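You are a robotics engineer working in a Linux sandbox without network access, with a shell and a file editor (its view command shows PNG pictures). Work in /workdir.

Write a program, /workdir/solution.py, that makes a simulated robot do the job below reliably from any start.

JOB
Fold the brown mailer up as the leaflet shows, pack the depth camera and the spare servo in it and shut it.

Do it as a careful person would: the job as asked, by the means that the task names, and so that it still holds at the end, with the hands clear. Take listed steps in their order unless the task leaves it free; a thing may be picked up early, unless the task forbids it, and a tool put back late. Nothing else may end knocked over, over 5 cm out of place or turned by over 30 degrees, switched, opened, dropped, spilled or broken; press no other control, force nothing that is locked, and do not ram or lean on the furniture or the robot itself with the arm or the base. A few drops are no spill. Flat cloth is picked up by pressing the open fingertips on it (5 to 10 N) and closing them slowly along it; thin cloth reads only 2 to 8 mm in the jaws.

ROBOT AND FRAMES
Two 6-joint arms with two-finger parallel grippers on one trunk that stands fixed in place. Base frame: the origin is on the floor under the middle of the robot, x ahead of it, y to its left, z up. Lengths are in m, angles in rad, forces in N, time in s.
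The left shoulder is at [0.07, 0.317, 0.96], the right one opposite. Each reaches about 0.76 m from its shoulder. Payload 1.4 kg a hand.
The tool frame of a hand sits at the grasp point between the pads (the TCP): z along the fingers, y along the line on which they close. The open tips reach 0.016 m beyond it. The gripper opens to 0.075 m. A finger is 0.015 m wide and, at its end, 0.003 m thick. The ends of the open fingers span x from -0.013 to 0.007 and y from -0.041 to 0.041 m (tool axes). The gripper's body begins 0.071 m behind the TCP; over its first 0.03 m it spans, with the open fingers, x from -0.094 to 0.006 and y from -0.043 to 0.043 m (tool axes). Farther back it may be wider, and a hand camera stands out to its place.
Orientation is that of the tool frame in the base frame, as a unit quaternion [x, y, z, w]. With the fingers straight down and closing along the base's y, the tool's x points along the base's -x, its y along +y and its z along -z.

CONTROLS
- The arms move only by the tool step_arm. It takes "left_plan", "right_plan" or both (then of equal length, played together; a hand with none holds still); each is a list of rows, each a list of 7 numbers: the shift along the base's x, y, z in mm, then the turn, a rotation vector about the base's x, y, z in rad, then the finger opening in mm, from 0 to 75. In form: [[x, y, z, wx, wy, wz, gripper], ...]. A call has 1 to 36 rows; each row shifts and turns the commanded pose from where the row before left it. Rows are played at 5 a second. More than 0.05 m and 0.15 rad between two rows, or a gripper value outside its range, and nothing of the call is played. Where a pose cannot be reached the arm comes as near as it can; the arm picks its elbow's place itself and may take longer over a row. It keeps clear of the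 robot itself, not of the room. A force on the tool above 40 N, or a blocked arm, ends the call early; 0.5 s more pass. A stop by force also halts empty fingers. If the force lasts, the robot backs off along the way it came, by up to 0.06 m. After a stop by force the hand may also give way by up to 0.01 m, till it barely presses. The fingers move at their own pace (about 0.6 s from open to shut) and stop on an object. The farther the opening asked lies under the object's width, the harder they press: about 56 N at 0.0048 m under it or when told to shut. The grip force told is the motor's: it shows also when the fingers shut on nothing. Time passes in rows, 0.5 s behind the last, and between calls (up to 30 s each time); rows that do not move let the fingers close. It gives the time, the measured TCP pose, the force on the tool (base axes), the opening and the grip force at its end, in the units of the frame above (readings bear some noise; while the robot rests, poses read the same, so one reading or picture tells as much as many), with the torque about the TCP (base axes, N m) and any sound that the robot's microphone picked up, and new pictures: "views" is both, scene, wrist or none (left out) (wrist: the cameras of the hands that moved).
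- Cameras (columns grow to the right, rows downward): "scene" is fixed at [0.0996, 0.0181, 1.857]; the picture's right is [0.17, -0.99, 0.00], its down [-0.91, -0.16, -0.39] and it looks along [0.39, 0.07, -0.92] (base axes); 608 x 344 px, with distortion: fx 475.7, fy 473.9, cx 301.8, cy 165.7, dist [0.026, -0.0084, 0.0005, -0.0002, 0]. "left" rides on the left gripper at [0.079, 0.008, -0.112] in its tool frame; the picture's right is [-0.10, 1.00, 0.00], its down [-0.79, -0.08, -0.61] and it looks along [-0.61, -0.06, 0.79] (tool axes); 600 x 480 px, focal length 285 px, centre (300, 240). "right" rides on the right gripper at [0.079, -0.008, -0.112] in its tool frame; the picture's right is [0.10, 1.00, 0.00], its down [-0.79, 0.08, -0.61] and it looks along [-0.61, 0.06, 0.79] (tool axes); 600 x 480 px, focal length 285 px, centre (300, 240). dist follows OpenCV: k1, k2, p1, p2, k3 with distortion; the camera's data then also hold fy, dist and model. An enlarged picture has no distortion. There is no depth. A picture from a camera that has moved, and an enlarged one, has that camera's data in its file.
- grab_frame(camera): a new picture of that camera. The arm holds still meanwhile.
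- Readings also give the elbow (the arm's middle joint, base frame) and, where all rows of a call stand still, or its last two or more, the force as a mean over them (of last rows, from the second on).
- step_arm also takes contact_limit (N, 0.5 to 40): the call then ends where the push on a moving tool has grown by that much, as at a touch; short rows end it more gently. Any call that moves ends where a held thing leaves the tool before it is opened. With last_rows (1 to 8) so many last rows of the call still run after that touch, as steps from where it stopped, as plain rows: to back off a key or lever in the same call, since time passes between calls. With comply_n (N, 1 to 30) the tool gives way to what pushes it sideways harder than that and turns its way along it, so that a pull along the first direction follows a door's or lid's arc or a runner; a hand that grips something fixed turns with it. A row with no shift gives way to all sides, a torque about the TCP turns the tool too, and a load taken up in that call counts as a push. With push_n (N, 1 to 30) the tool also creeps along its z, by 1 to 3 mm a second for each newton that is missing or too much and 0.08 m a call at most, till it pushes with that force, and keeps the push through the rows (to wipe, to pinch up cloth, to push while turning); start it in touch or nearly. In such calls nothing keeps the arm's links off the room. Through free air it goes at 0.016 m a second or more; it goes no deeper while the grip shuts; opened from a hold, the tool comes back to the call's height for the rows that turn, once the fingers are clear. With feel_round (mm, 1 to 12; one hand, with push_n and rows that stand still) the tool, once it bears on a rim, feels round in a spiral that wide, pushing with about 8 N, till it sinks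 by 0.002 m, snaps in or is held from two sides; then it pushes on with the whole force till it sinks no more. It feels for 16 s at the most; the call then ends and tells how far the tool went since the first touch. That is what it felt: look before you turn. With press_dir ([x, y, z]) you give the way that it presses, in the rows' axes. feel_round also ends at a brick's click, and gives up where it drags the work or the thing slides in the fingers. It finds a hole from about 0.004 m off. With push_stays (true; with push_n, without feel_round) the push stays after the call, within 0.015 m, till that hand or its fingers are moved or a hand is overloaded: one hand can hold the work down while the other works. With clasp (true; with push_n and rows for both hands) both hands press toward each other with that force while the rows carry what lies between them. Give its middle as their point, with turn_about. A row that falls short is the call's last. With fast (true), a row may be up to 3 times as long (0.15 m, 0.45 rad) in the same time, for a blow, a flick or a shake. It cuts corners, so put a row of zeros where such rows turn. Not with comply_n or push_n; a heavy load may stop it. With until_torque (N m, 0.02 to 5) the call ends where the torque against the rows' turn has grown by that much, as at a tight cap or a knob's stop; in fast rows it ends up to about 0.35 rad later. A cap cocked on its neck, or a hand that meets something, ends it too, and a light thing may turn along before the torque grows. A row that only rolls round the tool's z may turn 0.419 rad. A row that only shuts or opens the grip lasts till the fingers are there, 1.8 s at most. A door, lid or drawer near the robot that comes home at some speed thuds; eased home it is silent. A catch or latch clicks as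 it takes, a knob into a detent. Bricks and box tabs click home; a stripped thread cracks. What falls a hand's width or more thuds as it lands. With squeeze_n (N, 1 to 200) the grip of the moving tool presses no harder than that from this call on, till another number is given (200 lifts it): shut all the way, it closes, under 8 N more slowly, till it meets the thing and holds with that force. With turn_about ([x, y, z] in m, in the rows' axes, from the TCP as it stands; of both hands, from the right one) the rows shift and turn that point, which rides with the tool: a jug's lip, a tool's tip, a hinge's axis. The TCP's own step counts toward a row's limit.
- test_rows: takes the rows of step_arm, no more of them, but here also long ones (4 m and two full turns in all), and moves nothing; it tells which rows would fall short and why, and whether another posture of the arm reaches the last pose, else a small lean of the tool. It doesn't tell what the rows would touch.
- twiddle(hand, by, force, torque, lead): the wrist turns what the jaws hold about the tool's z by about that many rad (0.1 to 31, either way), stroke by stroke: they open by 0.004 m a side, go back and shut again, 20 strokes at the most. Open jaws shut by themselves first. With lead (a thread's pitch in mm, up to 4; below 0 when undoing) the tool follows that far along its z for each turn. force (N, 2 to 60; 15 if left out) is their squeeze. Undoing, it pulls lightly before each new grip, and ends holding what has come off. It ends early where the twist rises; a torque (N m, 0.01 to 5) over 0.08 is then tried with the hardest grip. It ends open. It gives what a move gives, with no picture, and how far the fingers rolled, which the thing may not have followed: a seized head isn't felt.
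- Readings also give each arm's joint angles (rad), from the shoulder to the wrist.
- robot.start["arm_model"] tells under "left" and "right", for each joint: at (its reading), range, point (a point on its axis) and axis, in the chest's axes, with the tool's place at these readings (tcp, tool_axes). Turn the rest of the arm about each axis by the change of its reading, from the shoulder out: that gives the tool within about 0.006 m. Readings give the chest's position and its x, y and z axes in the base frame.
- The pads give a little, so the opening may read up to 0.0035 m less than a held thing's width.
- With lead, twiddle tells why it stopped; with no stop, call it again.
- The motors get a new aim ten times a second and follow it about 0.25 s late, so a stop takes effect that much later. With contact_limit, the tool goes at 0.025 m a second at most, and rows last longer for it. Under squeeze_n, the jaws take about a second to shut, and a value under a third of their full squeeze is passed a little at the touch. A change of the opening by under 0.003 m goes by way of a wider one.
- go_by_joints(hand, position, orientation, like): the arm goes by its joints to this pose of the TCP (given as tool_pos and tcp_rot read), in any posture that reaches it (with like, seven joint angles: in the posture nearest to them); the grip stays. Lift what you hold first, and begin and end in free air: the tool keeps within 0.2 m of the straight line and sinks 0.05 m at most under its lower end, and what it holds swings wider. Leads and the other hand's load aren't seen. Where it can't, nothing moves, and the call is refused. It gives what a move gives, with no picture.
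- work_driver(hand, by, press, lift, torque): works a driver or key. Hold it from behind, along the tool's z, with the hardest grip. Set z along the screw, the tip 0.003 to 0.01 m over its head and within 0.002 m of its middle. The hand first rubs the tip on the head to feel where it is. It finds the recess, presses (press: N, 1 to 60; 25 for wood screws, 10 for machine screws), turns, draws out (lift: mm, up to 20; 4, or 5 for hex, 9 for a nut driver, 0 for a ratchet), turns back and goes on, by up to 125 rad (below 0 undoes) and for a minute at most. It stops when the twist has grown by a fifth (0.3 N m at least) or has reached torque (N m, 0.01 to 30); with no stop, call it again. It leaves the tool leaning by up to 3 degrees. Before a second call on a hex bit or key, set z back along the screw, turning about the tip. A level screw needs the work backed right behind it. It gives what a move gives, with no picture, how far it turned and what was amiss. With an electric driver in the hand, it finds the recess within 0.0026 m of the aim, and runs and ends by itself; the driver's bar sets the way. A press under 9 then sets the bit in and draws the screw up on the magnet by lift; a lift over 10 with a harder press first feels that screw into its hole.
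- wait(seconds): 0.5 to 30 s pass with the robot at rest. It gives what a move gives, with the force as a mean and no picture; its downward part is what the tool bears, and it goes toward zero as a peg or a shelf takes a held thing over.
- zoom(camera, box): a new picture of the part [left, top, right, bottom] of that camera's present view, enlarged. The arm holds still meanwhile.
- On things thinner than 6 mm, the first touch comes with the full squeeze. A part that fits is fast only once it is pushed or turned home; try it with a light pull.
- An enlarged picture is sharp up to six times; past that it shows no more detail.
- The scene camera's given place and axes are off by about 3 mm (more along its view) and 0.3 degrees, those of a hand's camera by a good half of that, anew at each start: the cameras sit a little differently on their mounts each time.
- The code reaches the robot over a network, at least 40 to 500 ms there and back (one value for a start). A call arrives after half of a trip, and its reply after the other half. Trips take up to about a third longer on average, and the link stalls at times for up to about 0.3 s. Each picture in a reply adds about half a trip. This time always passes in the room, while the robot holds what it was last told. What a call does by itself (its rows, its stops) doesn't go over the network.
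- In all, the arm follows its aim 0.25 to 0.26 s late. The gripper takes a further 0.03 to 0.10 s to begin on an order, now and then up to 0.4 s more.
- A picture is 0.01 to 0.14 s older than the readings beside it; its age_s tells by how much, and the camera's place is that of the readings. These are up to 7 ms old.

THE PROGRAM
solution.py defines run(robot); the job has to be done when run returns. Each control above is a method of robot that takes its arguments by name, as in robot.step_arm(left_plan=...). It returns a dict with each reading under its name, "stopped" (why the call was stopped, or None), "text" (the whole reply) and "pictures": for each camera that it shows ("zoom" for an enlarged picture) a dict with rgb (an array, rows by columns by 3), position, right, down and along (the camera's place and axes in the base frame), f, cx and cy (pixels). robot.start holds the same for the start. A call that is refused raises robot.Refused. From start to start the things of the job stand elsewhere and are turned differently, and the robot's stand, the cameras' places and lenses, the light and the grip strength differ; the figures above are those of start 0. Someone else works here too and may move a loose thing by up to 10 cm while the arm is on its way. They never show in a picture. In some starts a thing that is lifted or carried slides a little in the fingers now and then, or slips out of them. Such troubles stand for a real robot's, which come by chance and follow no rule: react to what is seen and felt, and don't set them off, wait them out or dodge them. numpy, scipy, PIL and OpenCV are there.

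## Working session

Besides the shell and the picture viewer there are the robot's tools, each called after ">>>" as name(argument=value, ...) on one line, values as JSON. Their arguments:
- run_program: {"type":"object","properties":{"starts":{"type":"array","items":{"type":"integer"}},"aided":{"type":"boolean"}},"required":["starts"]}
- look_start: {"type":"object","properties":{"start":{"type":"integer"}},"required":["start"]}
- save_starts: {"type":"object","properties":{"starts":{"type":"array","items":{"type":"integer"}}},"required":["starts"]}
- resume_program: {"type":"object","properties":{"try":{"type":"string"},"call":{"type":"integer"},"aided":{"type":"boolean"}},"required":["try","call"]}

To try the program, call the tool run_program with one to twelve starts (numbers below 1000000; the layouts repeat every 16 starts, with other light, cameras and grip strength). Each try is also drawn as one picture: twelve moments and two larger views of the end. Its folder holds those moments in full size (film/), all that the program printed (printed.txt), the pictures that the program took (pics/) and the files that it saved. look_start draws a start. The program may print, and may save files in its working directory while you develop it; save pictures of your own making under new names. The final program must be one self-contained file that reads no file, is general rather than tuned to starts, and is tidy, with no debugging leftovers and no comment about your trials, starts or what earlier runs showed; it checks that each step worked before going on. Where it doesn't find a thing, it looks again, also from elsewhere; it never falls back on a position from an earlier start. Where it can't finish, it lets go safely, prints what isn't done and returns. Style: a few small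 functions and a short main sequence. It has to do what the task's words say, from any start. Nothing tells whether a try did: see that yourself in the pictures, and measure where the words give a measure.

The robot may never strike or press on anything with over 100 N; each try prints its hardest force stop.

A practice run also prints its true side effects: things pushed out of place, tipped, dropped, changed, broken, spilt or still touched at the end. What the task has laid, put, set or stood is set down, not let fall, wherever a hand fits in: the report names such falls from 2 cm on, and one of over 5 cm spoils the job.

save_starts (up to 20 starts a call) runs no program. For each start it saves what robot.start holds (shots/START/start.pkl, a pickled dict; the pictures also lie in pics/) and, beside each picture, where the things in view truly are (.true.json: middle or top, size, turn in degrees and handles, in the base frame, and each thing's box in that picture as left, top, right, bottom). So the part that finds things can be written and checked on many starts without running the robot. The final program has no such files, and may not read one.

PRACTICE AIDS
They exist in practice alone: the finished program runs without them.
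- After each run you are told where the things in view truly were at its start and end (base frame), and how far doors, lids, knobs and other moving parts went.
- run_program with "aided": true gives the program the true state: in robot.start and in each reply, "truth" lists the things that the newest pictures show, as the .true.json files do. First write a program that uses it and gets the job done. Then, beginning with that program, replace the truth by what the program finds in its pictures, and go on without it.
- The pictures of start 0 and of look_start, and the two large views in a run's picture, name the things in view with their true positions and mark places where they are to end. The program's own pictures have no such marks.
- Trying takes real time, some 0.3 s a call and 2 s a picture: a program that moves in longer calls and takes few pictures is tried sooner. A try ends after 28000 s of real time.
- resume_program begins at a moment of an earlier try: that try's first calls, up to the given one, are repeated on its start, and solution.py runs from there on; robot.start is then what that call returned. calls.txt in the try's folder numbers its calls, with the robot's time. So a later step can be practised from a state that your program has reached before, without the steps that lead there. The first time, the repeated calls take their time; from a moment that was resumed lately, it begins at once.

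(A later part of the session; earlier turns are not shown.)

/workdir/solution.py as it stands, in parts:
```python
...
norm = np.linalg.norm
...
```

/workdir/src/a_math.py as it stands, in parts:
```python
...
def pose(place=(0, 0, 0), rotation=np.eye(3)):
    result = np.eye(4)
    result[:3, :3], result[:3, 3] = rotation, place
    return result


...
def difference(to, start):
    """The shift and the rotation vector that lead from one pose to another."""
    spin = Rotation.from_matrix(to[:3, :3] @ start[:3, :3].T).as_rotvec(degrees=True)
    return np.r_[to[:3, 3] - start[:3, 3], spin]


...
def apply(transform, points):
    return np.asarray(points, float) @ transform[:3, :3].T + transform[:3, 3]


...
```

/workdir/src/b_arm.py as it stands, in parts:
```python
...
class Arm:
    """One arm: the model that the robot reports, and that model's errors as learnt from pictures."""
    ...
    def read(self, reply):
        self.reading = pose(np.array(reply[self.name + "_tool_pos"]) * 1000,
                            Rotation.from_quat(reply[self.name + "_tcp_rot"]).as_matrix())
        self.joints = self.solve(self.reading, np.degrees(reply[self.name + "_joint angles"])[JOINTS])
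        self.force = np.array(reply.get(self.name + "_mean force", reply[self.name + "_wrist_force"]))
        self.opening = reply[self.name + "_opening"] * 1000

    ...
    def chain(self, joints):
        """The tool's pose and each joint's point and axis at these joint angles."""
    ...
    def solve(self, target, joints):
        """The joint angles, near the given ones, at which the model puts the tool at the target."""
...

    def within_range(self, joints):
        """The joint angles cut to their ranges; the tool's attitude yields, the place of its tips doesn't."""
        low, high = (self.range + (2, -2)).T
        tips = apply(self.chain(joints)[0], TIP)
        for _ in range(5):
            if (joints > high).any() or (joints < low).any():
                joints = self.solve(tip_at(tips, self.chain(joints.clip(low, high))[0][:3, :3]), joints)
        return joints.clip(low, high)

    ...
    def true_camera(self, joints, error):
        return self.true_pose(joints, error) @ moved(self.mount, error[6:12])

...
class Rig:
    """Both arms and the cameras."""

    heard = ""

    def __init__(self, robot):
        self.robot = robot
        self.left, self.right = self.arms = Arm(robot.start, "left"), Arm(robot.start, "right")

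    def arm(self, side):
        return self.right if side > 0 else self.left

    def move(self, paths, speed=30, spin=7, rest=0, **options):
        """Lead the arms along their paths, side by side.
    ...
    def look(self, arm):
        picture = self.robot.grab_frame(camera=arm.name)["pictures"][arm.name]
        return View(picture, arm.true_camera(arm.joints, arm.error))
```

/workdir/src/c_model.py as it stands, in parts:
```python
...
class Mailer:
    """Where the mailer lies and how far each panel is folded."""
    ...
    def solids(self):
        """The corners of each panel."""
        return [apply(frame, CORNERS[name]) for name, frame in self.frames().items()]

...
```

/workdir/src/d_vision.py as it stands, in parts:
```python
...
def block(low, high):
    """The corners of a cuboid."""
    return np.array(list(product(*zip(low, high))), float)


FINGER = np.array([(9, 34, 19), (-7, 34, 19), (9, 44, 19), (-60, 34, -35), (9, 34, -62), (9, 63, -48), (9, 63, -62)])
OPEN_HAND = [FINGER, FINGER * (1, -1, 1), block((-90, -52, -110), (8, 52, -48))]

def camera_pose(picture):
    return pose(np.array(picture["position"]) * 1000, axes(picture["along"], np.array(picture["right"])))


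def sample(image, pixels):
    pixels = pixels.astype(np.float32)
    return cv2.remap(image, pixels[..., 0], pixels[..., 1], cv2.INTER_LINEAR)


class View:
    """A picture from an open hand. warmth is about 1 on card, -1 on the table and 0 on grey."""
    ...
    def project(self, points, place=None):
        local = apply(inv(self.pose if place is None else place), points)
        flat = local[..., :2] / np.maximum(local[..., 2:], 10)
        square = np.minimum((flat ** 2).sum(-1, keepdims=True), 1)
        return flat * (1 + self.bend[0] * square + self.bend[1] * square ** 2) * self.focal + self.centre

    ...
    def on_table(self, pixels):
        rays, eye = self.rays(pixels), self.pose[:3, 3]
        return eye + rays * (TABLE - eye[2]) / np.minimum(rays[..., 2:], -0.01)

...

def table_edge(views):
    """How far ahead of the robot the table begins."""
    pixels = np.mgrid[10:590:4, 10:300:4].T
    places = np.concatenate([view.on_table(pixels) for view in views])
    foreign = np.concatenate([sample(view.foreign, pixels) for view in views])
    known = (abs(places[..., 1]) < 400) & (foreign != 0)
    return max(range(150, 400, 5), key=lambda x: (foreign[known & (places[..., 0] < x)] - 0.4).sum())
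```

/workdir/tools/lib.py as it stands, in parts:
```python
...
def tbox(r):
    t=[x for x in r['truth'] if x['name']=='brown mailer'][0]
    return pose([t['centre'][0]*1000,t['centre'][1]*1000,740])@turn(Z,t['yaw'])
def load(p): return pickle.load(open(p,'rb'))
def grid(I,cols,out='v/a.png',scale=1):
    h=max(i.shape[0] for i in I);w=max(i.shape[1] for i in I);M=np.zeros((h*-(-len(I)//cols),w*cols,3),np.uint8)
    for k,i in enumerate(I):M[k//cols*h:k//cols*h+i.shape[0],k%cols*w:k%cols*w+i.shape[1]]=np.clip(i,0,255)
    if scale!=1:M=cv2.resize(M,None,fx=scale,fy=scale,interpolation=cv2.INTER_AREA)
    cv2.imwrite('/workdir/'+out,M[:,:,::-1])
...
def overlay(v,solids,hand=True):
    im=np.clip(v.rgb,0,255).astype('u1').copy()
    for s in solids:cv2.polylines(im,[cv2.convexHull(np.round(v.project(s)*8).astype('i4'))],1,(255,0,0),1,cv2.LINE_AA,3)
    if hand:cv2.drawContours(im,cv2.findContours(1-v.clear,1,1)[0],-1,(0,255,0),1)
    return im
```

```bash
cd /workdir && for f in exp/cal.py exp/e2.py exp/e3.py exp/e9.py exp/e11.py tools/build.py tools/last.sh tools/lib.py tools/dry.py tools/v1.py; do echo "#### $f"; cat $f; done
```

```text
#### exp/cal.py
def survey_poses(arm,B,n):
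    rng=np.random.default_rng(1);sg=1 if arm.name=='left' else -1;out=[]
    while len(out)<n:
        p=np.array([B[0,3]+rng.uniform(-50,90),B[1,3]+sg*rng.uniform(120,170),rng.uniform(800,870)])
        az=-sg*rng.uniform(20,120);t=rng.uniform(0,55)
        T=pose(p,axes([cos(az)*sin(t),sin(az)*sin(t),-cos(t)],np.array([-cos(az),-sin(az),0])))@turn(Z,rng.uniform(-100,100))
        q=arm.solve(T,arm.zero)
        if abs(difference(arm.chain(q)[0],T)).max()<.1 and (q>arm.range[:,0]+9).all() and (q<arm.range[:,1]-9).all() and q[2]>55 and apply(T,[-44,0,-200])[0]>220:out.append((q[5],T))
    return [T for _,T in sorted(out,key=lambda a:a[0])]
def experiment(rig,stage):
    M=Mailer(tbox(rig.robot.start));S={a:[] for a in rig.arms}
    P={a:survey_poses(a,M.pose,9) for a in rig.arms}
    for i in range(9):
        rig.move({a:[(P[a][i],75)] for a in rig.arms},speed=45,spin=8,rest=3)
        for a in rig.arms:
            v=rig.look(a);c=locate_camera(v,M)
            if c is not None:S[a].append((a.joints,v.pose,c))
    for a in rig.arms:learn_errors(a,S[a]);log(len(S[a]),a.error)
    D=axes(-Z,-X)
    rig.move({rig.left:[pose([330,250,880],D)],rig.right:[pose([330,-250,880],D)]},rest=2)
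    checkpoint('cal',rig,B=M.pose)
#### exp/e2.py
def see(rig,M,loose=(),arms=None):
    V=[rig.look(a) for a in arms or rig.arms];M=refit(seek(M,V,60,48),V,loose)
    t=tmailer();log('   see',M.pose[:2,3],'%.1f'%heading(M.pose[:,0]),'true',t.pose[:2,3],'%.0f'%heading(t.pose[:,0]),*['%s %.1f/%.1f'%(n,M.folds[n],t.folds[n]) for n in loose]);return M
def drag(rig,M,goal):
    mid=np.array([0,40,3])
    for k in range(3):
        d=wrap(heading(goal[:,0])-heading(M.pose[:,0]));c=apply(M.pose,mid);sh=apply(goal,mid)-c
        if abs(d)<4 and norm(sh)<12:break
        d=np.clip(d,-50,50)
        P=lambda s,t,h:tip_at(c+sh*t+rotation(Z*d*(t-.5))@(-s*95*Y)+Z*h,facing(s*35,13))
        def Q(s,t,mu):
            v=unit(P(s,t+.01,0)[:3,3]-P(s,t,0)[:3,3]);return rig.arm(s).pushing(P(s,t,0),7*(mu*v-Z))
        rig.move({rig.arm(s):[(P(s,0,50),0),P(s,0,6)] for s in(-1,1)},rest=1)
        rig.move({rig.arm(s):[Q(s,0,0)] for s in(-1,1)},speed=3,rest=1);st('press',pose(Z*740),*rig.arms)
        for ts in((.1,.2,.3,.4,.5),(.6,.7,.8,.9,1)):
            rig.move({rig.arm(s):[Q(s,t,.5) for t in ts] for s in(-1,1)},speed=12);st('drag',pose(Z*740),*rig.arms)
        log('   want',*[apply(P(s,1,0),TIP) for s in(-1,1)])
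        rig.move({rig.arm(s):[P(s,1,0),P(s,1,4),P(s,1,90)] for s in(-1,1)},rest=3)
        M=see(rig,Mailer(pose(sh)@turn(Z,d,c)@M.pose))
    return M
def pinch(rig,M,side,near,c,d,width,sq,press,top=40,lean=5):
    a=rig.arm(side);R=facing(180,lean);s=-np.sign(R[:,1]@d);B=M.pose
    def P(h,roll,g):
        p=np.array([*c,3+h]);return B@mirrored(turn(np.cross(d,Z),roll,p)@tip_at(p,R,s*g/2),near)
    def S(t): st(t+' A%s'%apply(inv(B)@a.pose,(1,near*s*a.opening/2,16)),B,a,at=(1,-near*s*a.opening/2,16))
    rig.move({a:[(P(60,-2,74),74),P(5,-2,74)]},rest=2);snap(B);S('above')
    rig.move({a:[P(-1.5,-2,74)]},speed=3,rest=2);S('touch')
    rig.move({a:[(P(-1.5,-2,width),width-2)]},rest=5,squeeze_n=sq);S('close')
    rig.move({a:[P(-press,-2,width)]},speed=3,rest=1);S('press')
    rig.move({a:[(P(-press,-2,width),45)]},rest=4);S('sq')
    for rr in((1,4,8,12),(16,20,25),(30,35,top)):
        rig.move({a:[P(-press-r*.2,r,width) for r in rr]},rest=0);S('roll%d'%rr[-1])
    rig.move({a:[(a.aim,75)]},rest=2)
    rig.move({a:[P(0,top,70),P(10,top,70),P(70,10,75)]},rest=3,squeeze_n=200);S('up')
def experiment(rig,stage,B=None,M=None):
    near=1
    if stage=='cal':
        M=drag(rig,Mailer(B),pose([390,85*near,740])@turn(Z,180))
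        rig.move({rig.arm(s):[(tip_at([350,-s*230+40,860],facing(s*70,15)),75)] for s in(-1,1)},rest=3);M=see(rig,M)
        checkpoint('B',rig,M=M)
    pinch(rig,M,-near,near,(-22,-44),-Y,67.8,16,8)
    rig.move({rig.arm(s):[(tip_at([350,-s*230+40,860],facing(s*70,15)),75)] for s in(-1,1)},rest=3);M=see(rig,M.folded({'front':15}),['front'])
    pinch(rig,M,near,near,(0,203),Y,63,14,8)
    rig.move({rig.arm(s):[(tip_at([350,-s*230+40,860],facing(s*70,15)),75)] for s in(-1,1)},rest=3);M=see(rig,M.folded({'flap':15}),['front','flap'])
    checkpoint('pinched',rig,M=M)
#### exp/e3.py
def pinch(rig,M,side,near,c,d,width,sq,press,top=40,lean=5):
    a=rig.arm(side);R=facing(180,lean);s=-np.sign(R[:,1]@d);B=M.pose
    def P(h,roll,g,F=0):
        p=np.array([*c,3+h]);return a.pushing(B@mirrored(turn(np.cross(d,Z),roll,p)@tip_at(p,R,s*g/2),near),-F*Z,near*s*g/2)
    def S(t): st(t+' A%s'%apply(inv(B)@a.pose,(1,near*s*a.opening/2,16)),B,a,at=(1,-near*s*a.opening/2,16))
    rig.move({a:[(P(60,-2,74),74),P(5,-2,74)]},rest=2);snap(B)
    rig.move({a:[P(-2,-2.5,74)]},speed=3,rest=2);S('touch')
    rig.move({a:[(P(-2,-2.5,width),width-1)]},rest=4,squeeze_n=sq);S('close')
    rig.move({a:[P(-1,-2.8,width,press)]},speed=3,rest=1);S('press')
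    rig.move({a:[(a.aim,45)]},rest=3);S('sq')
    for rr in((1,4,8,12),(16,20,25),(30,35,top)):
        rig.move({a:[P(-1,r,width,press) for r in rr]},rest=0);S('roll%d'%rr[-1])
    rig.move({a:[(a.aim,75)]},rest=2)
    rig.move({a:[P(0,top,70),P(10,top,70),P(70,10,75)]},speed=15,rest=3,squeeze_n=200);S('up')
def experiment(rig,stage,B=None,M=None):
    near=1;L,R=rig.arms
    if stage=='pinched':
        pinch(rig,M,-near,near,(-22,-44),-Y,67.8,12,20)
        rig.move({rig.arm(s):[(tip_at([350,-s*230+40,860],facing(s*70,15)),0)] for s in(-1,1)},rest=3);M=see(rig,M.folded({'front':15}),['front'])
        checkpoint('p2',rig,M=M)
    B=M.pose;A=facing(270,57,90);Hd=B@tip_at((0,15,4),facing(90,45,-90))
    rig.move({L:[raised(Hd,60),raised(Hd,4)],R:[B@tip_at((0,285,50),A),B@tip_at((0,280,3.5),A)]},rest=2);snap(B,(0,60,60),260)
    rig.move({L:[Hd,L.pushing(Hd,-12*Z)],R:[B@tip_at((0,270,3.5),A),B@tip_at((0,252,3.5),A)]},speed=5,rest=2);st('in',B,L,R)
    f=lambda th:{'back':th,'flap':17+min(th,12)*.4,'lid':min(th*.8,10)}
    for th in(5,15,30,45,60,75,90,100):
        rig.move({R:[B@touching(f(t),'flap',(0,253),A) for t in(th-5,th)]},speed=15);st('b%d'%th,B,R)
    rig.move({R:[B@touching({'back':t,'flap':17},'flap',(0,253),A,g) for t,g in((100,0),(90,0),(80,0),(70,0),(60,0),(50,3),(40,8))]},speed=25,rest=2);st('rel',B,L,R);snap(B,(0,60,60),260)
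    checkpoint('b1',rig,M=M)
#### exp/e9.py
def experiment(rig,stage,M=None):
    chain(rig,stage,M,dict(p2=0,B=lambda M:fold_back(rig,M,1,144),F=lambda M:fold_front(rig,M,1,157),S=lambda M:turn_by_lid(rig,M,1,station(1)),
      e1=lambda M:fold_ears(rig,M,1,station(-1)),e2=lambda M:fold_ears(rig,M,-1,station(0)),u1=lambda M:raise_side(rig,M,1),u2=lambda M:raise_side(rig,M,-1),s1=lambda M:roll_side(rig,M,1),s2=lambda M:roll_side(rig,M,-1)))
#### exp/e11.py
def titem(name):
    G.p.grab_frame(camera='scene');t=[x for x in G.p.last['truth'] if x['name']==name][0];log(t)
    return pose([t['centre'][0]*1000,t['centre'][1]*1000,TABLE])@turn(Z,t['yaw'])
def mv(rig,arm,item,goal,grasp,w,h):
    rig.move({arm:[(raised(item@grasp,70),w+22),raised(item@grasp,25)]},rest=1)
    rig.move({arm:[item@grasp]},speed=6,rest=1)
    rig.move({arm:[(item@grasp,0)]},rest=3)
    rig.move({arm:[raised(item@grasp,h),pose((0,np.sign(item[1,3])*(150 if h>50 else 0),h))@goal@grasp,raised(drawn_back(goal@grasp,h/4),h*.8)]},speed=20,spin=5,rest=2)
    rig.move({arm:[goal@grasp]},speed=6,rest=2)
    rig.move({arm:[(goal@grasp,w+7)]},rest=2)
    rig.move({arm:[raised(drawn_back(goal@grasp,25),70)]},speed=12)
def pack(rig,M):
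    S=titem('spare servo');C=titem('depth camera');P=pose((400,260,TABLE))@turn(Z,-100)
    mv(rig,rig.left,S,P@turn(Z,-70),tip_at((0,-8,7),facing(270,20)),40,12)
    S=P@turn(Z,-70)
    mv(rig,rig.left,S,M.pose@pose((-22,27,3)),tip_at((0,-8,7),facing(90,42)),40,80)
    rig.move({rig.left:[ready(M,-1)]})
    mv(rig,rig.right,C@turn(Z,180),M.pose@pose((19,-10,3)),tip_at((0,0,6),facing(180,12)),32,80)
def experiment(rig,stage,M=None):
    chain(rig,stage,M,dict(s2=0,pk=lambda M:pack(rig,M),w1=lambda M:fold_wing(rig,M,-1,152),w2=lambda M:fold_wing(rig,M,1,152),fl=lambda M:fold_flap(rig,M,110),sh=lambda M:shut_lid(rig,M)))
#### tools/build.py
#!/usr/bin/env python3
"""build.py EXP [RUN STAGE]"""
import sys,glob,pickle,re
os_=__import__('os');os_.chdir('/workdir')
src=''.join(open(f).read() for f in sorted(glob.glob('src/[a-y]_*.py')))+open(f'exp/{sys.argv[1]}.py').read()
if len(sys.argv)>2:
    run=glob.glob(f'runs/{sys.argv[2]}')[0];b=open(f'{run}/ck_{sys.argv[3]}.pkl','rb').read()
    print('resume',run[5:],'call',pickle.loads(b)['n']);src+=f'\nSTAGE={sys.argv[3]!r}\nRESUME={b.hex()!r}\n'
else: src+='\nSTAGE=None\nRESUME=None\n'
compile(src,'s','exec');open('solution.py','w').write(src)
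#### tools/last.sh
cd /workdir; for d in $(ls -d runs/* | tail -${1:-1}); do echo "## $d"; cut -c1-${2:-220} $d/log.txt; done
#### tools/lib.py
import sys,pickle,glob,os,json
for _f in sorted(glob.glob('/workdir/src/[a-x]_*.py')):exec(compile(open(_f).read(),_f,'exec'))
np.set_printoptions(precision=1,suppress=True,linewidth=200)
def tbox(r):
    t=[x for x in r['truth'] if x['name']=='brown mailer'][0]
    return pose([t['centre'][0]*1000,t['centre'][1]*1000,740])@turn(Z,t['yaw'])
def load(p): return pickle.load(open(p,'rb'))
def grid(I,cols,out='v/a.png',scale=1):
    h=max(i.shape[0] for i in I);w=max(i.shape[1] for i in I);M=np.zeros((h*-(-len(I)//cols),w*cols,3),np.uint8)
    for k,i in enumerate(I):M[k//cols*h:k//cols*h+i.shape[0],k%cols*w:k%cols*w+i.shape[1]]=np.clip(i,0,255)
    if scale!=1:M=cv2.resize(M,None,fx=scale,fy=scale,interpolation=cv2.INTER_AREA)
    cv2.imwrite('/workdir/'+out,M[:,:,::-1])
def RV(r): return View(r['pic'],r['pose'],r['tool'])
def overlay(v,solids,hand=True):
    im=np.clip(v.rgb,0,255).astype('u1').copy()
    for s in solids:cv2.polylines(im,[cv2.convexHull(np.round(v.project(s)*8).astype('i4'))],1,(255,0,0),1,cv2.LINE_AA,3)
    if hand:cv2.drawContours(im,cv2.findContours(1-v.clear,1,1)[0],-1,(0,255,0),1)
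    return im
#### tools/dry.py
exec(open('/workdir/tools/plan.py').read())
START=load('/workdir/shots/11/start.pkl')
class Dry(Rig):
    def __init__(s,box):
        s.left,s.right=s.arms=Arm(START,'left'),Arm(START,'right');s.rows=[];s.reply={'text':'','stopped':None}
        s.move({s.arm(k):[(ready(box,k),75)] for k in SIDES});s.rows=[]
    def play(s,rows,opt):
        f=sys._getframe(1)
        while f.f_code.co_name in('move','<genexpr>'):f=f.f_back
        for i in range(len(next(iter(rows.values())))):
            for a in rows:a.row_to(*rows[a][i]);a.joints=a.aim_joints+1e-6;a.opening=max(a.grip,0)
            s.rows.append(('%s:%d'%(f.f_code.co_name,f.f_lineno),{k:(s.arm(k).aim,s.arm(k).grip) for k in SIDES}))
        return True
    def report(s,box,skip=(),touch={},leaf=None,limit=10):
        F=[(n,pose([0,0,-900]) if n in skip else f) for n,f in FR(box.folds)];by={}
        for tag,h in s.rows:by.setdefault(tag,[]).append((F,{k:(inv(box.pose)@T,g,{'x':0,**touch}) for k,(T,g) in h.items()}))
        for tag,K in by.items():
            w=[x for x in worst(K,[box.pose],leaf) if x[0]<limit]
            if w:print('  ',tag,len(K),fmt(w,6))
        s.rows=[]
    def home(s,box): s.move({s.arm(k):[(ready(box,k),75)] for k in SIDES})
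Arm.pushing=lambda s,t,f,finger=0:t
def fromck(run,name):
    ck=load(glob.glob('/workdir/runs/%s*/ck_%s.pkl'%(run,name))[0]);M=Mailer(*ck['state']['M'][1:]);r=Dry(M)
    for a,d in zip(r.arms,ck['arms']):a.__dict__=d
    return r,M
_row=Arm.row_to
def row_to(s,*a):
    r=_row(s,*a)
    if norm(r[:3])>50 or norm(r[3:6])>.15 or not 0<=r[6]<=75:print('BIG',s.name,np.round(r,2).tolist(),s.aim_joints)
    return r
Arm.row_to=row_to
log=lambda *a:0
#### tools/v1.py
exec(open('/workdir/tools/lib.py').read())
import time
rng=np.random.default_rng(0);I=[]
for run in('038','040','043','046'):
    R=[r for r in load(glob.glob('runs/%s*/rec.pkl'%run)[0]) if 'M' in r]
    for k in range(0,len(R),3):
        V=[RV(r) for r in R[k:k+2]];M=Mailer(*R[k]['M']);t=time.time()
        M0=Mailer(slid(M.pose,rng.normal(size=3)*(15,15,6)),M.folds)
        S,mf=interpret(M0,V,[])
        print(run,k//3,difference(S.pose,M.pose)[[0,1,5]],*['%s %.0f/%.0f'%(n,S.folds[n],M.folds[n]) for n in NAMES[1:5]],'mf %.3f t %.1f'%(mf,time.time()-t))
        if (run,k//3) in(('038',3),):I+=[overlay(v,S.solids()) for v in V]
grid(I,2)
```

View /workdir/start0/pics/000_scene.png

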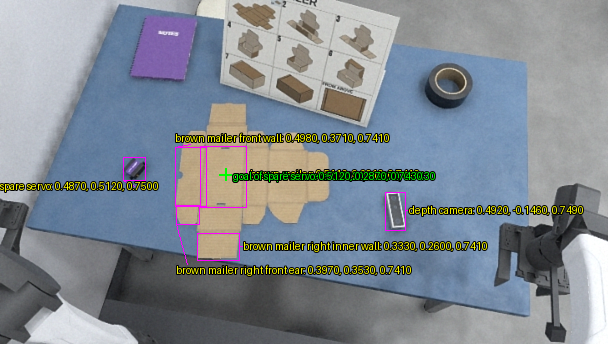

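```bash
cd /workdir && python3 - <<'E'
import re
s=open('src/d_vision.py').read()
a=s.index('FINGER = ');b=s.index('\n\n\ndef camera_pose')
s=s[:a]+'''FINGER = np.array([(9, 34, 19), (-7, 34, 19), (9, 44, 19), (-60, 34, -35), (9, 34, -70), (9, 72, -48), (9, 74, -70)])
OPEN_HAND = [FINGER, FINGER * (1, -1, 1), block((-90, -52, -110), (8, 52, -66))]'''+s[b:]
open('src/d_vision.py','w').write(s)
s=open('src/b_arm.py').read()
s=s.replace("return View(picture, arm.true_camera(arm.joints, arm.error))","return View(picture, arm.true_camera(arm.joints, arm.error), arm.pose)")
open('src/b_arm.py','w').write(s)
E
cat > tools/v2.py <<'E'
exec(open('/workdir/tools/lib.py').read())
I=[]
for s in (0,5):
    S=load('shots/%d/start.pkl'%s)
    for n in('left','right'):
        a=Arm(S,n);v=View(S['pictures'][n],a.true_camera(a.joints,a.error),a.pose);I.append(overlay(v,Mailer(tbox(S)).solids() if 'truth' in S else []))
grid(I,2)
E
python3 tools/v2.py; ls shots/0 shots/0/pics; python3 -c "
import json,glob
for t in json.load(open(glob.glob('/workdir/shots/0/pics/*scene*true.json')[0])):
    if 'now' not in t: print(t)"
```

```text
shots/0:
pics
start.pkl

shots/0/pics:
000_left.json
000_left.png
000_left.true.json
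000_right.json
000_right.png
000_right.true.json
000_scene.json
000_scene.png
000_scene.true.json
time_s
things
```

View /workdir/v/a.png

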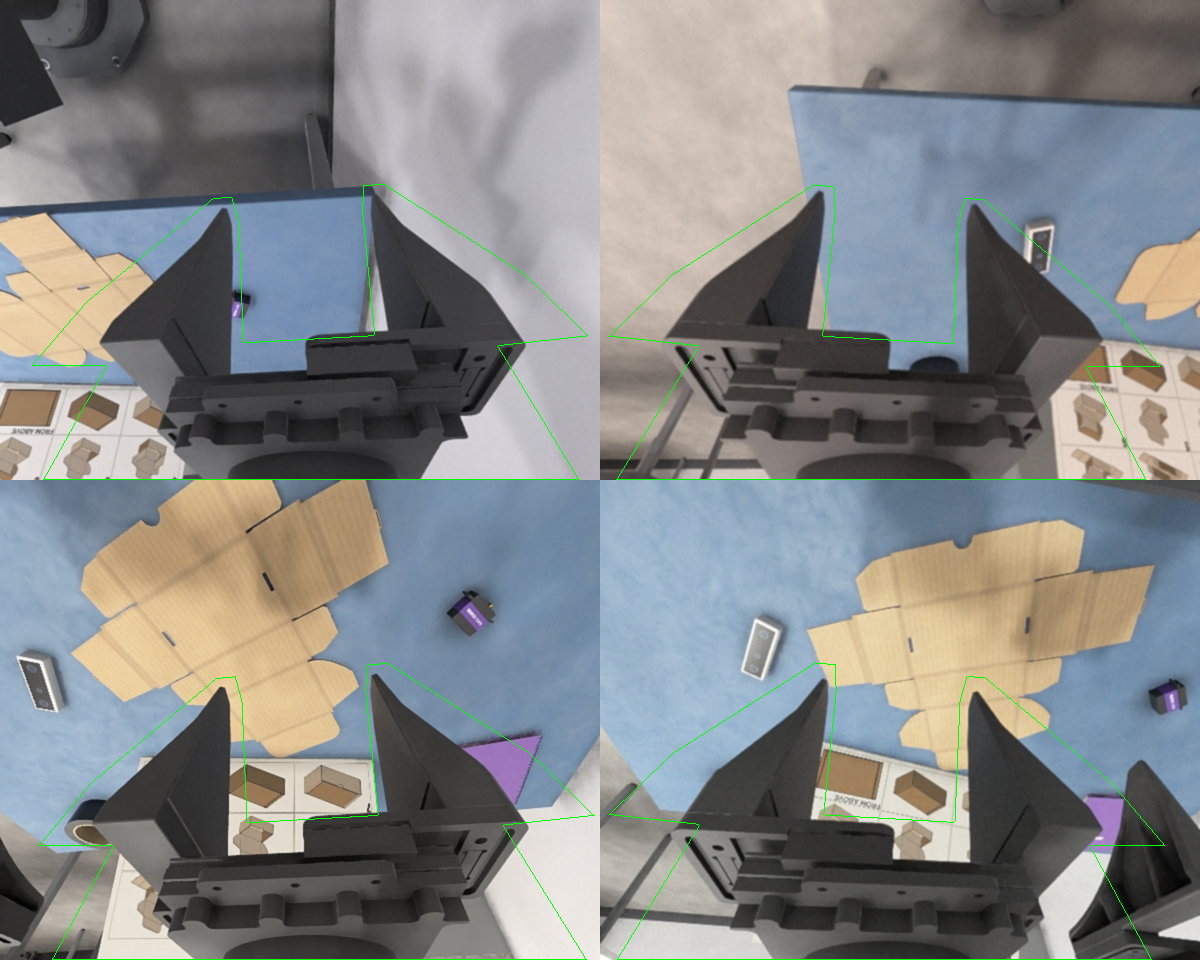

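```bash
cd /workdir && python3 - <<'E'
s=open('src/d_vision.py').read()
a=s.index('FINGER = ');b=s.index('\n\n\ndef camera_pose')
s=s[:a]+'''FINGER = np.array([(9, 34, 19), (-7, 34, 19), (9, 43, 19), (-60, 34, -35), (9, 34, -70), (9, 62, -48), (9, 64, -74)])
OPEN_HAND = [FINGER, FINGER * (1, -1, 1), block((-90, -54, -110), (8, 54, -61))]'''+s[b:]
open('src/d_vision.py','w').write(s)
E
cat > tools/v2.py <<'E'
exec(open('/workdir/tools/lib.py').read())
I=[]
for s in (1,2,3,7,11,13):
    S=load('shots/%d/start.pkl'%s)
    for n in('left','right'):
        a=Arm(S,n);v=View(S['pictures'][n],a.true_camera(a.joints,a.error),a.pose);I.append(overlay(v,[]))
grid(I,4,scale=.5)
for s in range(16):
    S=load('shots/%d/start.pkl'%s);T={t['name']:t for f in glob.glob('shots/%d/pics/*true.json'%s) for t in json.load(open(f))['things']}
    f=lambda n:'%s(%.0f %.0f %.0f)'%(n.split()[-1][:4],T[n]['centre'][0]*1000,T[n]['centre'][1]*1000,T[n].get('yaw',0)) if n in T else n+'?'
    print(s,'L',np.round(np.array(S['left_tool_pos'])*1000).astype(int),'R',np.round(np.array(S['right_tool_pos'])*1000).astype(int),*[f(n) for n in T if not n.startswith('brown mailer ') and 'centre' in T[n] and not n.startswith('goal')])
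E
python3 tools/v2.py
```

```text
0 L [200 626 953] R [ 311 -358  950] mail(511 291 -170) came(492 -146 -164) serv(487 512 156)
1 L [328 222 953] R [ 260  -86 1015] mail(402 67 5) came(382 -235 -89) serv(397 369 148)
2 L [ 256   98 1004] R [ 263 -456 1003] mail(500 41 -155) came(718 -337 -6) serv(423 268 74)
3 L [ 211  513 1022] R [ 295 -402  950] mail(424 81 9) came(332 -115 -72) serv(449 442 -131)
4 L [348 498 951] R [ 290 -170 1002] mail(427 -9 -68) came(409 -364 -140) serv(498 174 75)
5 L [ 306  134 1000] R [ 268  -58 1006] mail(327 30 -72) came(385 -248 157) serv(373 349 43)
6 L [300 392 991] R [ 322 -232 1026] mail(426 -114 -18) came(387 -394 -171) serv(333 80 61)
7 L [335 271 993] R [328 -72 952] mail(373 109 -85) came(331 -229 -71) serv(356 376 146)
8 L [242 484 983] R [325 -83 952] mail(409 53 -66) came(537 -262 -109) serv(528 347 -110)
9 L [323 227 953] R [269 -44 953] mail(470 111 102) came(410 -228 41) serv(405 412 31)
10 L [268 449 978] R [ 339 -207  953] mail(469 -38 53) came(360 -398 92) serv(380 384 139)
11 L [319  97 952] R [259 -91 999] mail(416 -17 -96) came(358 -314 -64) serv(383 296 124)
12 L [313 122 975] R [ 301 -150  983] mail(265 -25 -59) came(250 -295 146) serv(403 331 -124)
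13 L [300 557 952] R [ 279 -438 1000] mail(406 44 -89) came(596 -143 156) serv(510 295 0)
14 L [278 432 951] R [ 238 -487 1008] mail(487 -75 -61) came(500 -307 -165) serv(533 204 -19)
15 L [335 300 994] R [ 298 -397  951] mail(535 149 121) came(486 -153 -179) serv(435 474 -7)
```

View /workdir/v/a.png

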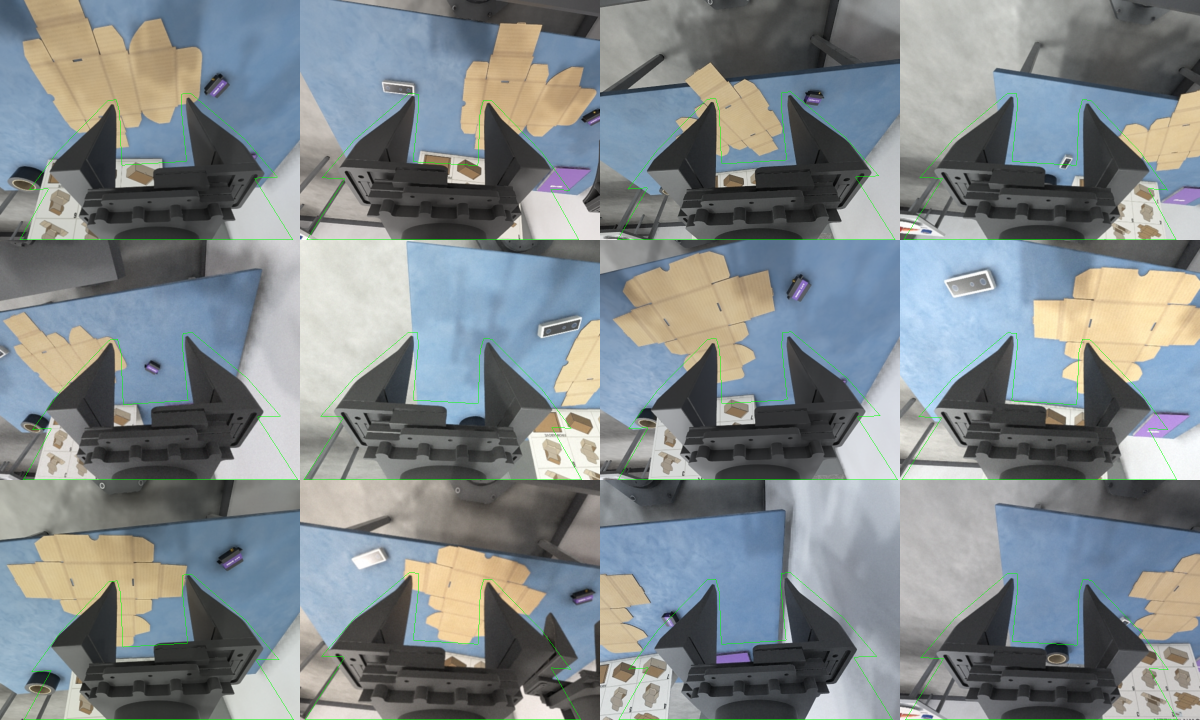

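```bash
cd /workdir && cat tools/plan.py; grep -h "take\b\|take " runs/046*/log.txt runs/038*/log.txt | head -12
```

```text
exec(open('/workdir/tools/lib.py').read())
from scipy.spatial import cKDTree
DT=np.array([cv2.distanceTransform((~m).astype('u1'),cv2.DIST_L2,5)/2 for m in PANEL_MAPS])
def boxpts(lo,hi,s=9):
    g=np.stack(np.meshgrid(*[np.linspace(a,b,max(2,int((b-a)/s)+2)) for a,b in zip(lo,hi)]),-1).reshape(-1,3)
    return g[((g==lo)|(g==hi)).any(1)]
_C={}
def cloud(g):
    g=round(g)
    if g not in _C:
        P=[]
        for z in np.arange(16,-61,-4):
            x0=np.interp(-z,[-16,0,20,37,44,49],[-4,-20,-38,-58,-75,-93]);t=np.interp(-z,[-15,0,15,28,42],[2.5,4.5,8,15,32]);t=min(t,max(46-g/2,24))
            for x in np.linspace(x0,6.5,int((6.5-x0)/9)+2):
                for y in(g/2,g/2+t):P+=[(x,y,z),(x,-y,z)]
        P=[np.array(P),boxpts((-94,-43,-100),(6,43,-62),12),boxpts((0,-10,-128),(76,10,-112),12),boxpts((72,-20,-135),(98,20,-105),12)]
        P+=[np.array([(-44+r*cos(a),r*sin(a),z) for z,r in((-115,30),(-130,30),(-145,38),(-165,42),(-185,38),(-200,20)) for a in range(0,360,24)])]
        _C[g]=np.vstack(P)
    return _C[g]
def ori(az,tilt,roll=0):
    """fingers point toward azimuth az (box frame), tilt from vertical; roll 0: camera on the low/back side"""
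    return axes([cos(az)*sin(tilt),sin(az)*sin(tilt),-cos(tilt)],np.array([-cos(az)*cos(tilt),-sin(az)*cos(tilt),-sin(tilt)]))@rotation(Z*roll)
def H(p,R,at=(1,0,16)): return pose(p,R)@pose(-np.array(at,float))
def BOX(x0,y0=0,yaw=-90): return pose([x0,y0,740])@turn(Z,yaw)
def ik(T,side):
    """side -1 left. returns margins dict and arm points"""
    W=apply(T,(-44,0,-166));b=np.array([60,-side*300,960]);e=unit((W-b)*[1,1,0]);z=T[:3,2];l=np.cross(Z,e)
    u=unit(z-l*(z@l));p3=W-74*u;s=b+20*e;d=norm(p3-s)
    el=np.degrees(np.arctan2((p3-s)[2],(p3-s)@e));dd=min(d,515.9)
    up=el+np.degrees(np.arccos((264**2+dd**2-252**2)/(2*264*dd)));p2=s+264*(e*cos(up)+Z*sin(up))
    fe=np.degrees(np.arctan2((p3-p2)[2],(p3-p2)@e));j4=wrap(fe-np.degrees(np.arctan2(u[2],u@e))-13.8)
    a4=np.cross(u,l);j6=np.degrees(np.arctan2(np.cross(-a4,T[:3,0])@-z,-a4@T[:3,0]));j5=np.degrees(np.arcsin(z@l))
    pts=np.array([p2+(p3-p2)*t for t in np.linspace(0,1,8)]+[p3+a4*45,W+a4*55,W])
    return dict(reach=(505-d)/2,near=d-115,j4=88-abs(j4),j5=78-abs(j5),j6=118-abs(j6)),pts,(j4,j5,j6)
def pdist(M,P,names=None):
    out={}
    for i,(n,f) in enumerate(M.frames().items() if isinstance(M,Mailer) else M):
        q=(P-f[:3,3])@f[:3,:3];s=(q[:,:2]-MAP_ORIGIN)*2+.5;c=np.clip(s,0,(879,799))
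        out[n]=np.hypot(DT[i,c[:,1].astype(int),c[:,0].astype(int)]+norm(s-c,axis=1)/2,np.maximum(abs(q[:,2]-1.5)-1.5,0))
    return out
def margins(key,boxes,leaf=None):
    """key: (frames, {side:(T_box,grip,{panel:tiplen})})"""
    F,hands=key;m={};C={}
    def put(k,v): m[k]=min(m.get(k,1e9),v)
    for s,(T,g,touch) in hands.items():
        c=cloud(g);P=C[s]=apply(T,c);depth=16-c[:,2];h='LR'[s>0]
        scale=np.clip(depth/50,.35,1)
        for n,d in pdist(F,P).items():put(h+str(n).replace("'",'').replace(' ',''),((d-1)/scale)[depth>=abs(touch.get(n,0))].min())
        for n,f in F:
            if n==next(iter(touch),0) and g<5:put(h+'face',np.degrees(np.arcsin(-np.sign(touch[n])*f[:3,2]@T[:3,2]))+3)
        put(h+'table',(P[:,2]/scale)[depth>=30].min())
    for B in boxes:
        A={}
        for s,(T,g,touch) in hands.items():
            r,pts,_=ik(B@T,s);h='LR'[s>0];W=apply(B,C[s][::3]);A[s]=np.vstack([W,pts]),np.r_[np.zeros(len(W)),np.full(len(pts),36)]
            for k,v in r.items():put(h+k,v)
            P,R=A[s];cam=np.r_[cloud(g)[::3,0]>20,np.zeros(len(pts),bool)];put(h+'body',(np.hypot(np.maximum(P[:,0]-150,0),np.maximum(P[:,2]-855,0))+np.minimum(np.maximum(P[:,0]-150,P[:,2]-855),0)-R-np.where(cam,14,30)).min());put(h+'base',np.hypot(W[:,0]-60,W[:,1]+s*300).min()-125)
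            if leaf:put(h+'leaf',(np.hypot(np.maximum(B[0,3]+leaf-P[:,0],0),np.maximum(P[:,2]-960,0))-R).min())
        if len(A)==2:put('arms',(norm(A[1][0][:,None]-A[-1][0],axis=2)-A[1][1][:,None]-A[-1][1]).min()-15)
    return m
def FR(folds): return list(Mailer(np.eye(4),folds).frames().items())
def worst(keys,boxes,leaf=None,cut=-1e9):
    m={}
    for i,k in enumerate(keys):
        for n,v in margins(k,boxes,leaf).items():
            if v<m.get(n,(1e9,))[0]:m[n]=(v,i)
        if min(m.values())[0]<cut:break
    return sorted((v,n,i) for n,(v,i) in m.items())
def fmt(w,n=5): return ' '.join('%s@%d=%.0f'%(k,i,v) for v,k,i in w[:n])
def search(make,lo,hi,boxes,leaf=None,n=300,top=3,seed=0,it=120):
    rng=np.random.default_rng(seed);lo,hi=np.array(lo,float),np.array(hi,float)
    def f(x,cut=-1e9):
        w=worst(make(*x),boxes,leaf,cut);return -3*np.log(sum(np.exp(-v/3) for v,_,_ in w)),w
    R=[];cut=-1e9
    for _ in range(n):
        x=rng.uniform(lo,hi);R.append((*f(x,cut),x));R=sorted(R,key=lambda r:-r[0])[:top]
        if len(R)==top:cut=R[-1][0]
    for s,w,x in R:
        for k in range(it):
            y=np.clip(x+rng.normal(size=len(x))*(hi-lo)*.08*(1-k/it*.85)*(rng.random(len(x))<.6),lo,hi);s2,w2=f(y,s)
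            if s2>s:s,w,x=s2,w2,y
        print(x.round(),fmt(w,6))
def draw(key,eye=(150,-600,400),size=420,B=None):
    F,hands=key;eye=np.array(eye,float);C=inv(pose(eye,axes(np.array([0,20,70])-eye,np.cross(np.array([0,20,70])-eye,Z+1e-3*Y))));im=np.full((size,size,3),(120,150,190),np.uint8);items=[]
    pj=lambda P:(lambda q:(q[:,:2]/q[:,2:]*size*1.45+size/2,q[:,2]))(apply(C,P))
    for i,(n,f) in enumerate(F):
        r,c=np.nonzero(PANEL_MAPS[i,::3,::3]);u,d=pj(apply(f,np.c_[c*1.5+MAP_ORIGIN[0],r*1.5+MAP_ORIGIN[1],0*r+1.5]))
        e=cv2.erode(PANEL_MAPS[i,::3,::3].astype('u1'),np.ones((3,3)))[r,c]
        items.append((u,d,np.outer(.4+.6*e,np.array([230,190,140])*(.65+.35*abs(f[:3,2]@unit([.3,.5,.8]))))))
    for s,(T,g,_) in hands.items():
        u,d=pj(apply(T,cloud(g)));items.append((u,d,np.tile([200,0,0] if s>0 else [0,90,0],(len(d),1))))
    u,d,c=map(np.concatenate,zip(*items));o=np.argsort(-d);u=u[o].astype(int).clip(0,size-2)
    u=(u[:,None]+np.array([(0,0),(0,1),(1,0),(1,1)])).reshape(-1,2);im[u[:,1],u[:,0]]=np.repeat(c[o],4,0)
    return im
def on(folds,panel,p): return apply(Mailer(np.eye(4),folds).frames()[panel],p)
def polish(make,x,spread,boxes,leaf=None,it=400,seed=0,bias={}):
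    rng=np.random.default_rng(seed);x=np.array(x,float).ravel();spread=np.array(spread,float).ravel()
    def f(x,cut=-1e9):
        w=worst(make(*x),boxes,leaf,cut-max([0,*bias.values()]));return -3*np.log(sum(np.exp(-(v+bias.get(n,0))/3) for v,n,_ in w)),w
    s,w=f(x);print('start',fmt(w,6))
    for k in range(it):
        y=x+rng.normal(size=len(x))*spread*(1-k/it*.8)*(rng.random(len(x))<max(.25,2.5/len(x)));s2,w2=f(y,s)
        if s2>s+.01:s,w,x=s2,w2,y
    print([int(v) for v in x.round()],fmt(w,7));return x
def kk(t,ts,A): return [np.interp(t,ts,c) for c in np.reshape(A,(len(ts),-1)).T]
319 take r(21 69 150)g50.0 RF=89
320 take r(21 70 149)g2.4 d(-1 -2 0) flap=3
339 take l(-27 65 144)g49.6
340 take l(-26 68 144)g2.3 d(0 -2 0) flap=2
359 take r(46 -54 43)g29.8
360 take r(47 -56 43)g2.5 d(-1 2 0)
362 take l(-9 66 179)F(-1 10 1)g44.9
363 take l(-10 68 179)g2.2 tilt1 flap=8
137 take r(57 68 136)g50.0
138 take r(55 69 136)g2.2 d(1 -3 0) B=82 flap=3 lid=3
148 take l(-48 -53 41)g29.9
149 take l(-48 -50 41)g2.6 d(0 -2 0) F=90
```

```bash
cd /workdir && cat > tools/top2.py <<'E'
exec(open('/workdir/tools/lib.py').read())
I=[]
for s in map(int,sys.argv[1:]):
    S=load('shots/%d/start.pkl'%s);p=S['pictures']['scene'];v=View(p,camera_pose(p),pose((0,0,-5000)))
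    g=np.mgrid[900:100:-2.5,650:-550:-2.5];P=np.stack([g[0],g[1],0*g[0]+740],-1)
    im=sample(p['rgb'],v.project(P)).copy()
    for x in range(200,900,100):cv2.line(im,(0,int((900-x)/2.5)),(480,int((900-x)/2.5)),(255,255,0) if x==600 else (90,90,90),1)
    for y in(-400,-200,0,200,400):cv2.line(im,(int((650-y)/2.5),0),(int((650-y)/2.5),320),(90,90,90),1)
    cv2.putText(im,str(s),(5,20),0,.7,(255,0,0),2);I.append(im)
grid(I,3)
E
python3 tools/top2.py 5 12 6 10 2 1
```

```text
(no output)
```

View /workdir/v/a.png

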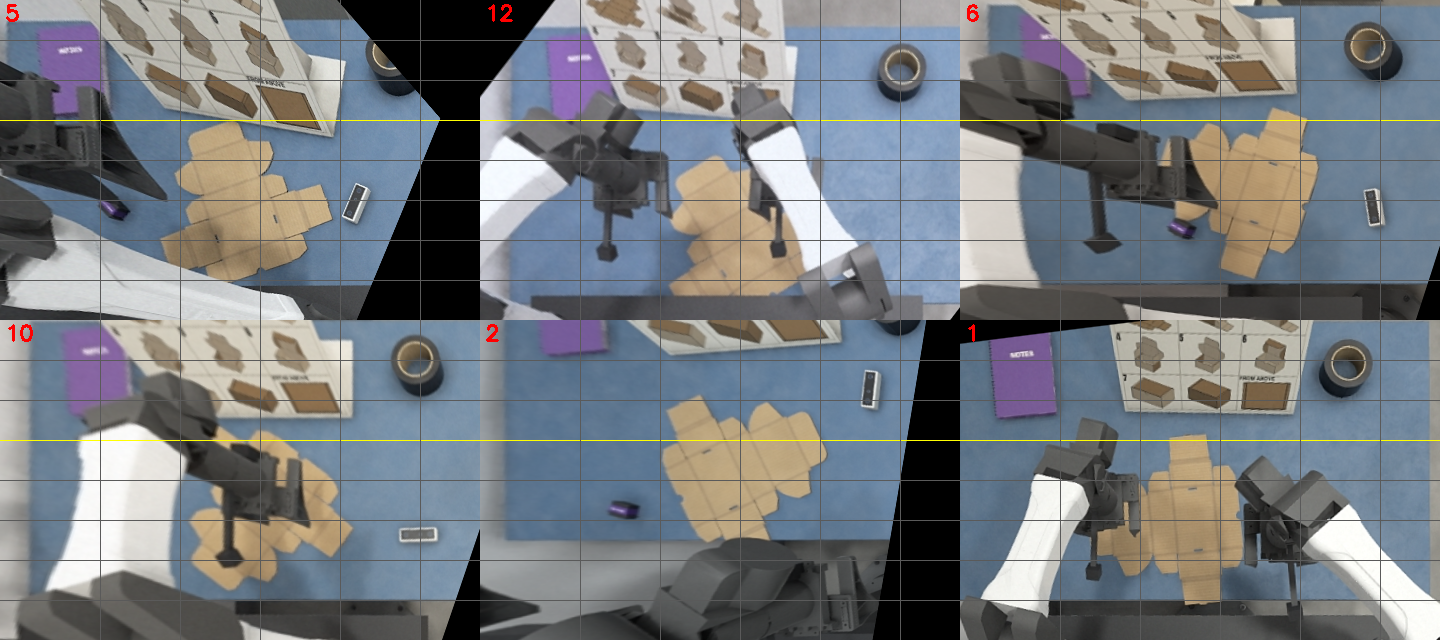

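```bash
cd /workdir && python3 - <<'E'
s=open('src/b_arm.py').read()
s=s.replace('''    def within_range(self, joints):''','''    def reaches(self, tool):
        """Whether the arm gets there with room to spare, and with the hand's camera clear of the robot."""
        joints = self.solve(tool, self.zero)
        reached, points, _ = self.chain(joints)
        ahead, _, height = apply(tool, (98, 0, -135))
        return (norm(difference(tool, reached)) < 1 and norm(points[3] - points[1]) < 500
                and (abs(joints - self.range.mean(1)) < np.ptp(self.range, axis=1) / 2 - 8).all()
                and (ahead > 175 or height > 910))

    def within_range(self, joints):''')
s=s.replace('''        self.left, self.right = self.arms = Arm(robot.start, "left"), Arm(robot.start, "right")
''','''        self.left, self.right = self.arms = Arm(robot.start, "left"), Arm(robot.start, "right")
        self.heard = ""
        self.surveys = []
        self.free_strip = None
''').replace('''    heard = ""

''','',1)
s=s.replace('"""Both arms and the cameras."""','"""Both arms, their cameras and what has been learnt with them."""')
open('src/b_arm.py','w').write(s)

s=open('src/d_vision.py').read()
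s=s[:s.index('def table_edge')]+'''def free_strip(views):
    """How far ahead of the robot the table begins, and how far it is free from there."""
    pixels = np.mgrid[10:590:3, 10:340:3].T
    places = np.concatenate([view.on_table(pixels) for view in views])
    foreign = np.concatenate([sample(view.foreign, pixels) for view in views])
    known = (abs(places[..., 1]) < 150) & (foreign != 0)
    counts, marks = np.histogram(places[known, 0], np.arange(150, 800, 5))
    blocked = np.histogram(places[known & (foreign > 0), 0], marks)[0]
    balance = np.r_[0, np.cumsum(0.5 - (blocked + 0.5) / (counts + 1))]
    return marks[balance[marks < 450].argmin()], marks[marks > 450][balance[marks > 450].argmax()]
'''
open('src/d_vision.py','w').write(s)
E
python3 - <<'E'
exec(open('/workdir/tools/lib.py').read())
S=load('/workdir/shots/11/start.pkl');a=Arm(S,'right');print(a.zero,a.range,a.points)
print([Arm(load('/workdir/shots/%d/start.pkl'%k),'left').zero.round() for k in (0,1,2,3)])
E
```

```text
[40.9 10.5 88.7 80.4 90.2 40.3] [[-148.  173.]
 [ -88.  118.]
 [   2.  175.]
 [ -88.   88.]
 [   2.  178.]
 [-118.  118.]] [[  60.2 -299.9  919.2]
 [  75.3 -286.8  960.1]
 [ 111.7 -255.3 1219.7]
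 [ 301.8  -90.8 1239.6]
 [ 332.   -64.7 1165.9]
 [ 302.4  -90.4 1130.3]]
[array([-60.,  23.,  84.,  73.,  90., -60.]), array([14., 11., 99., 70., 90., 14.]), array([40.,  9., 89., 81., 90., 40.]), array([-47.,   4.,  91.,  85.,  90., -47.])]
```

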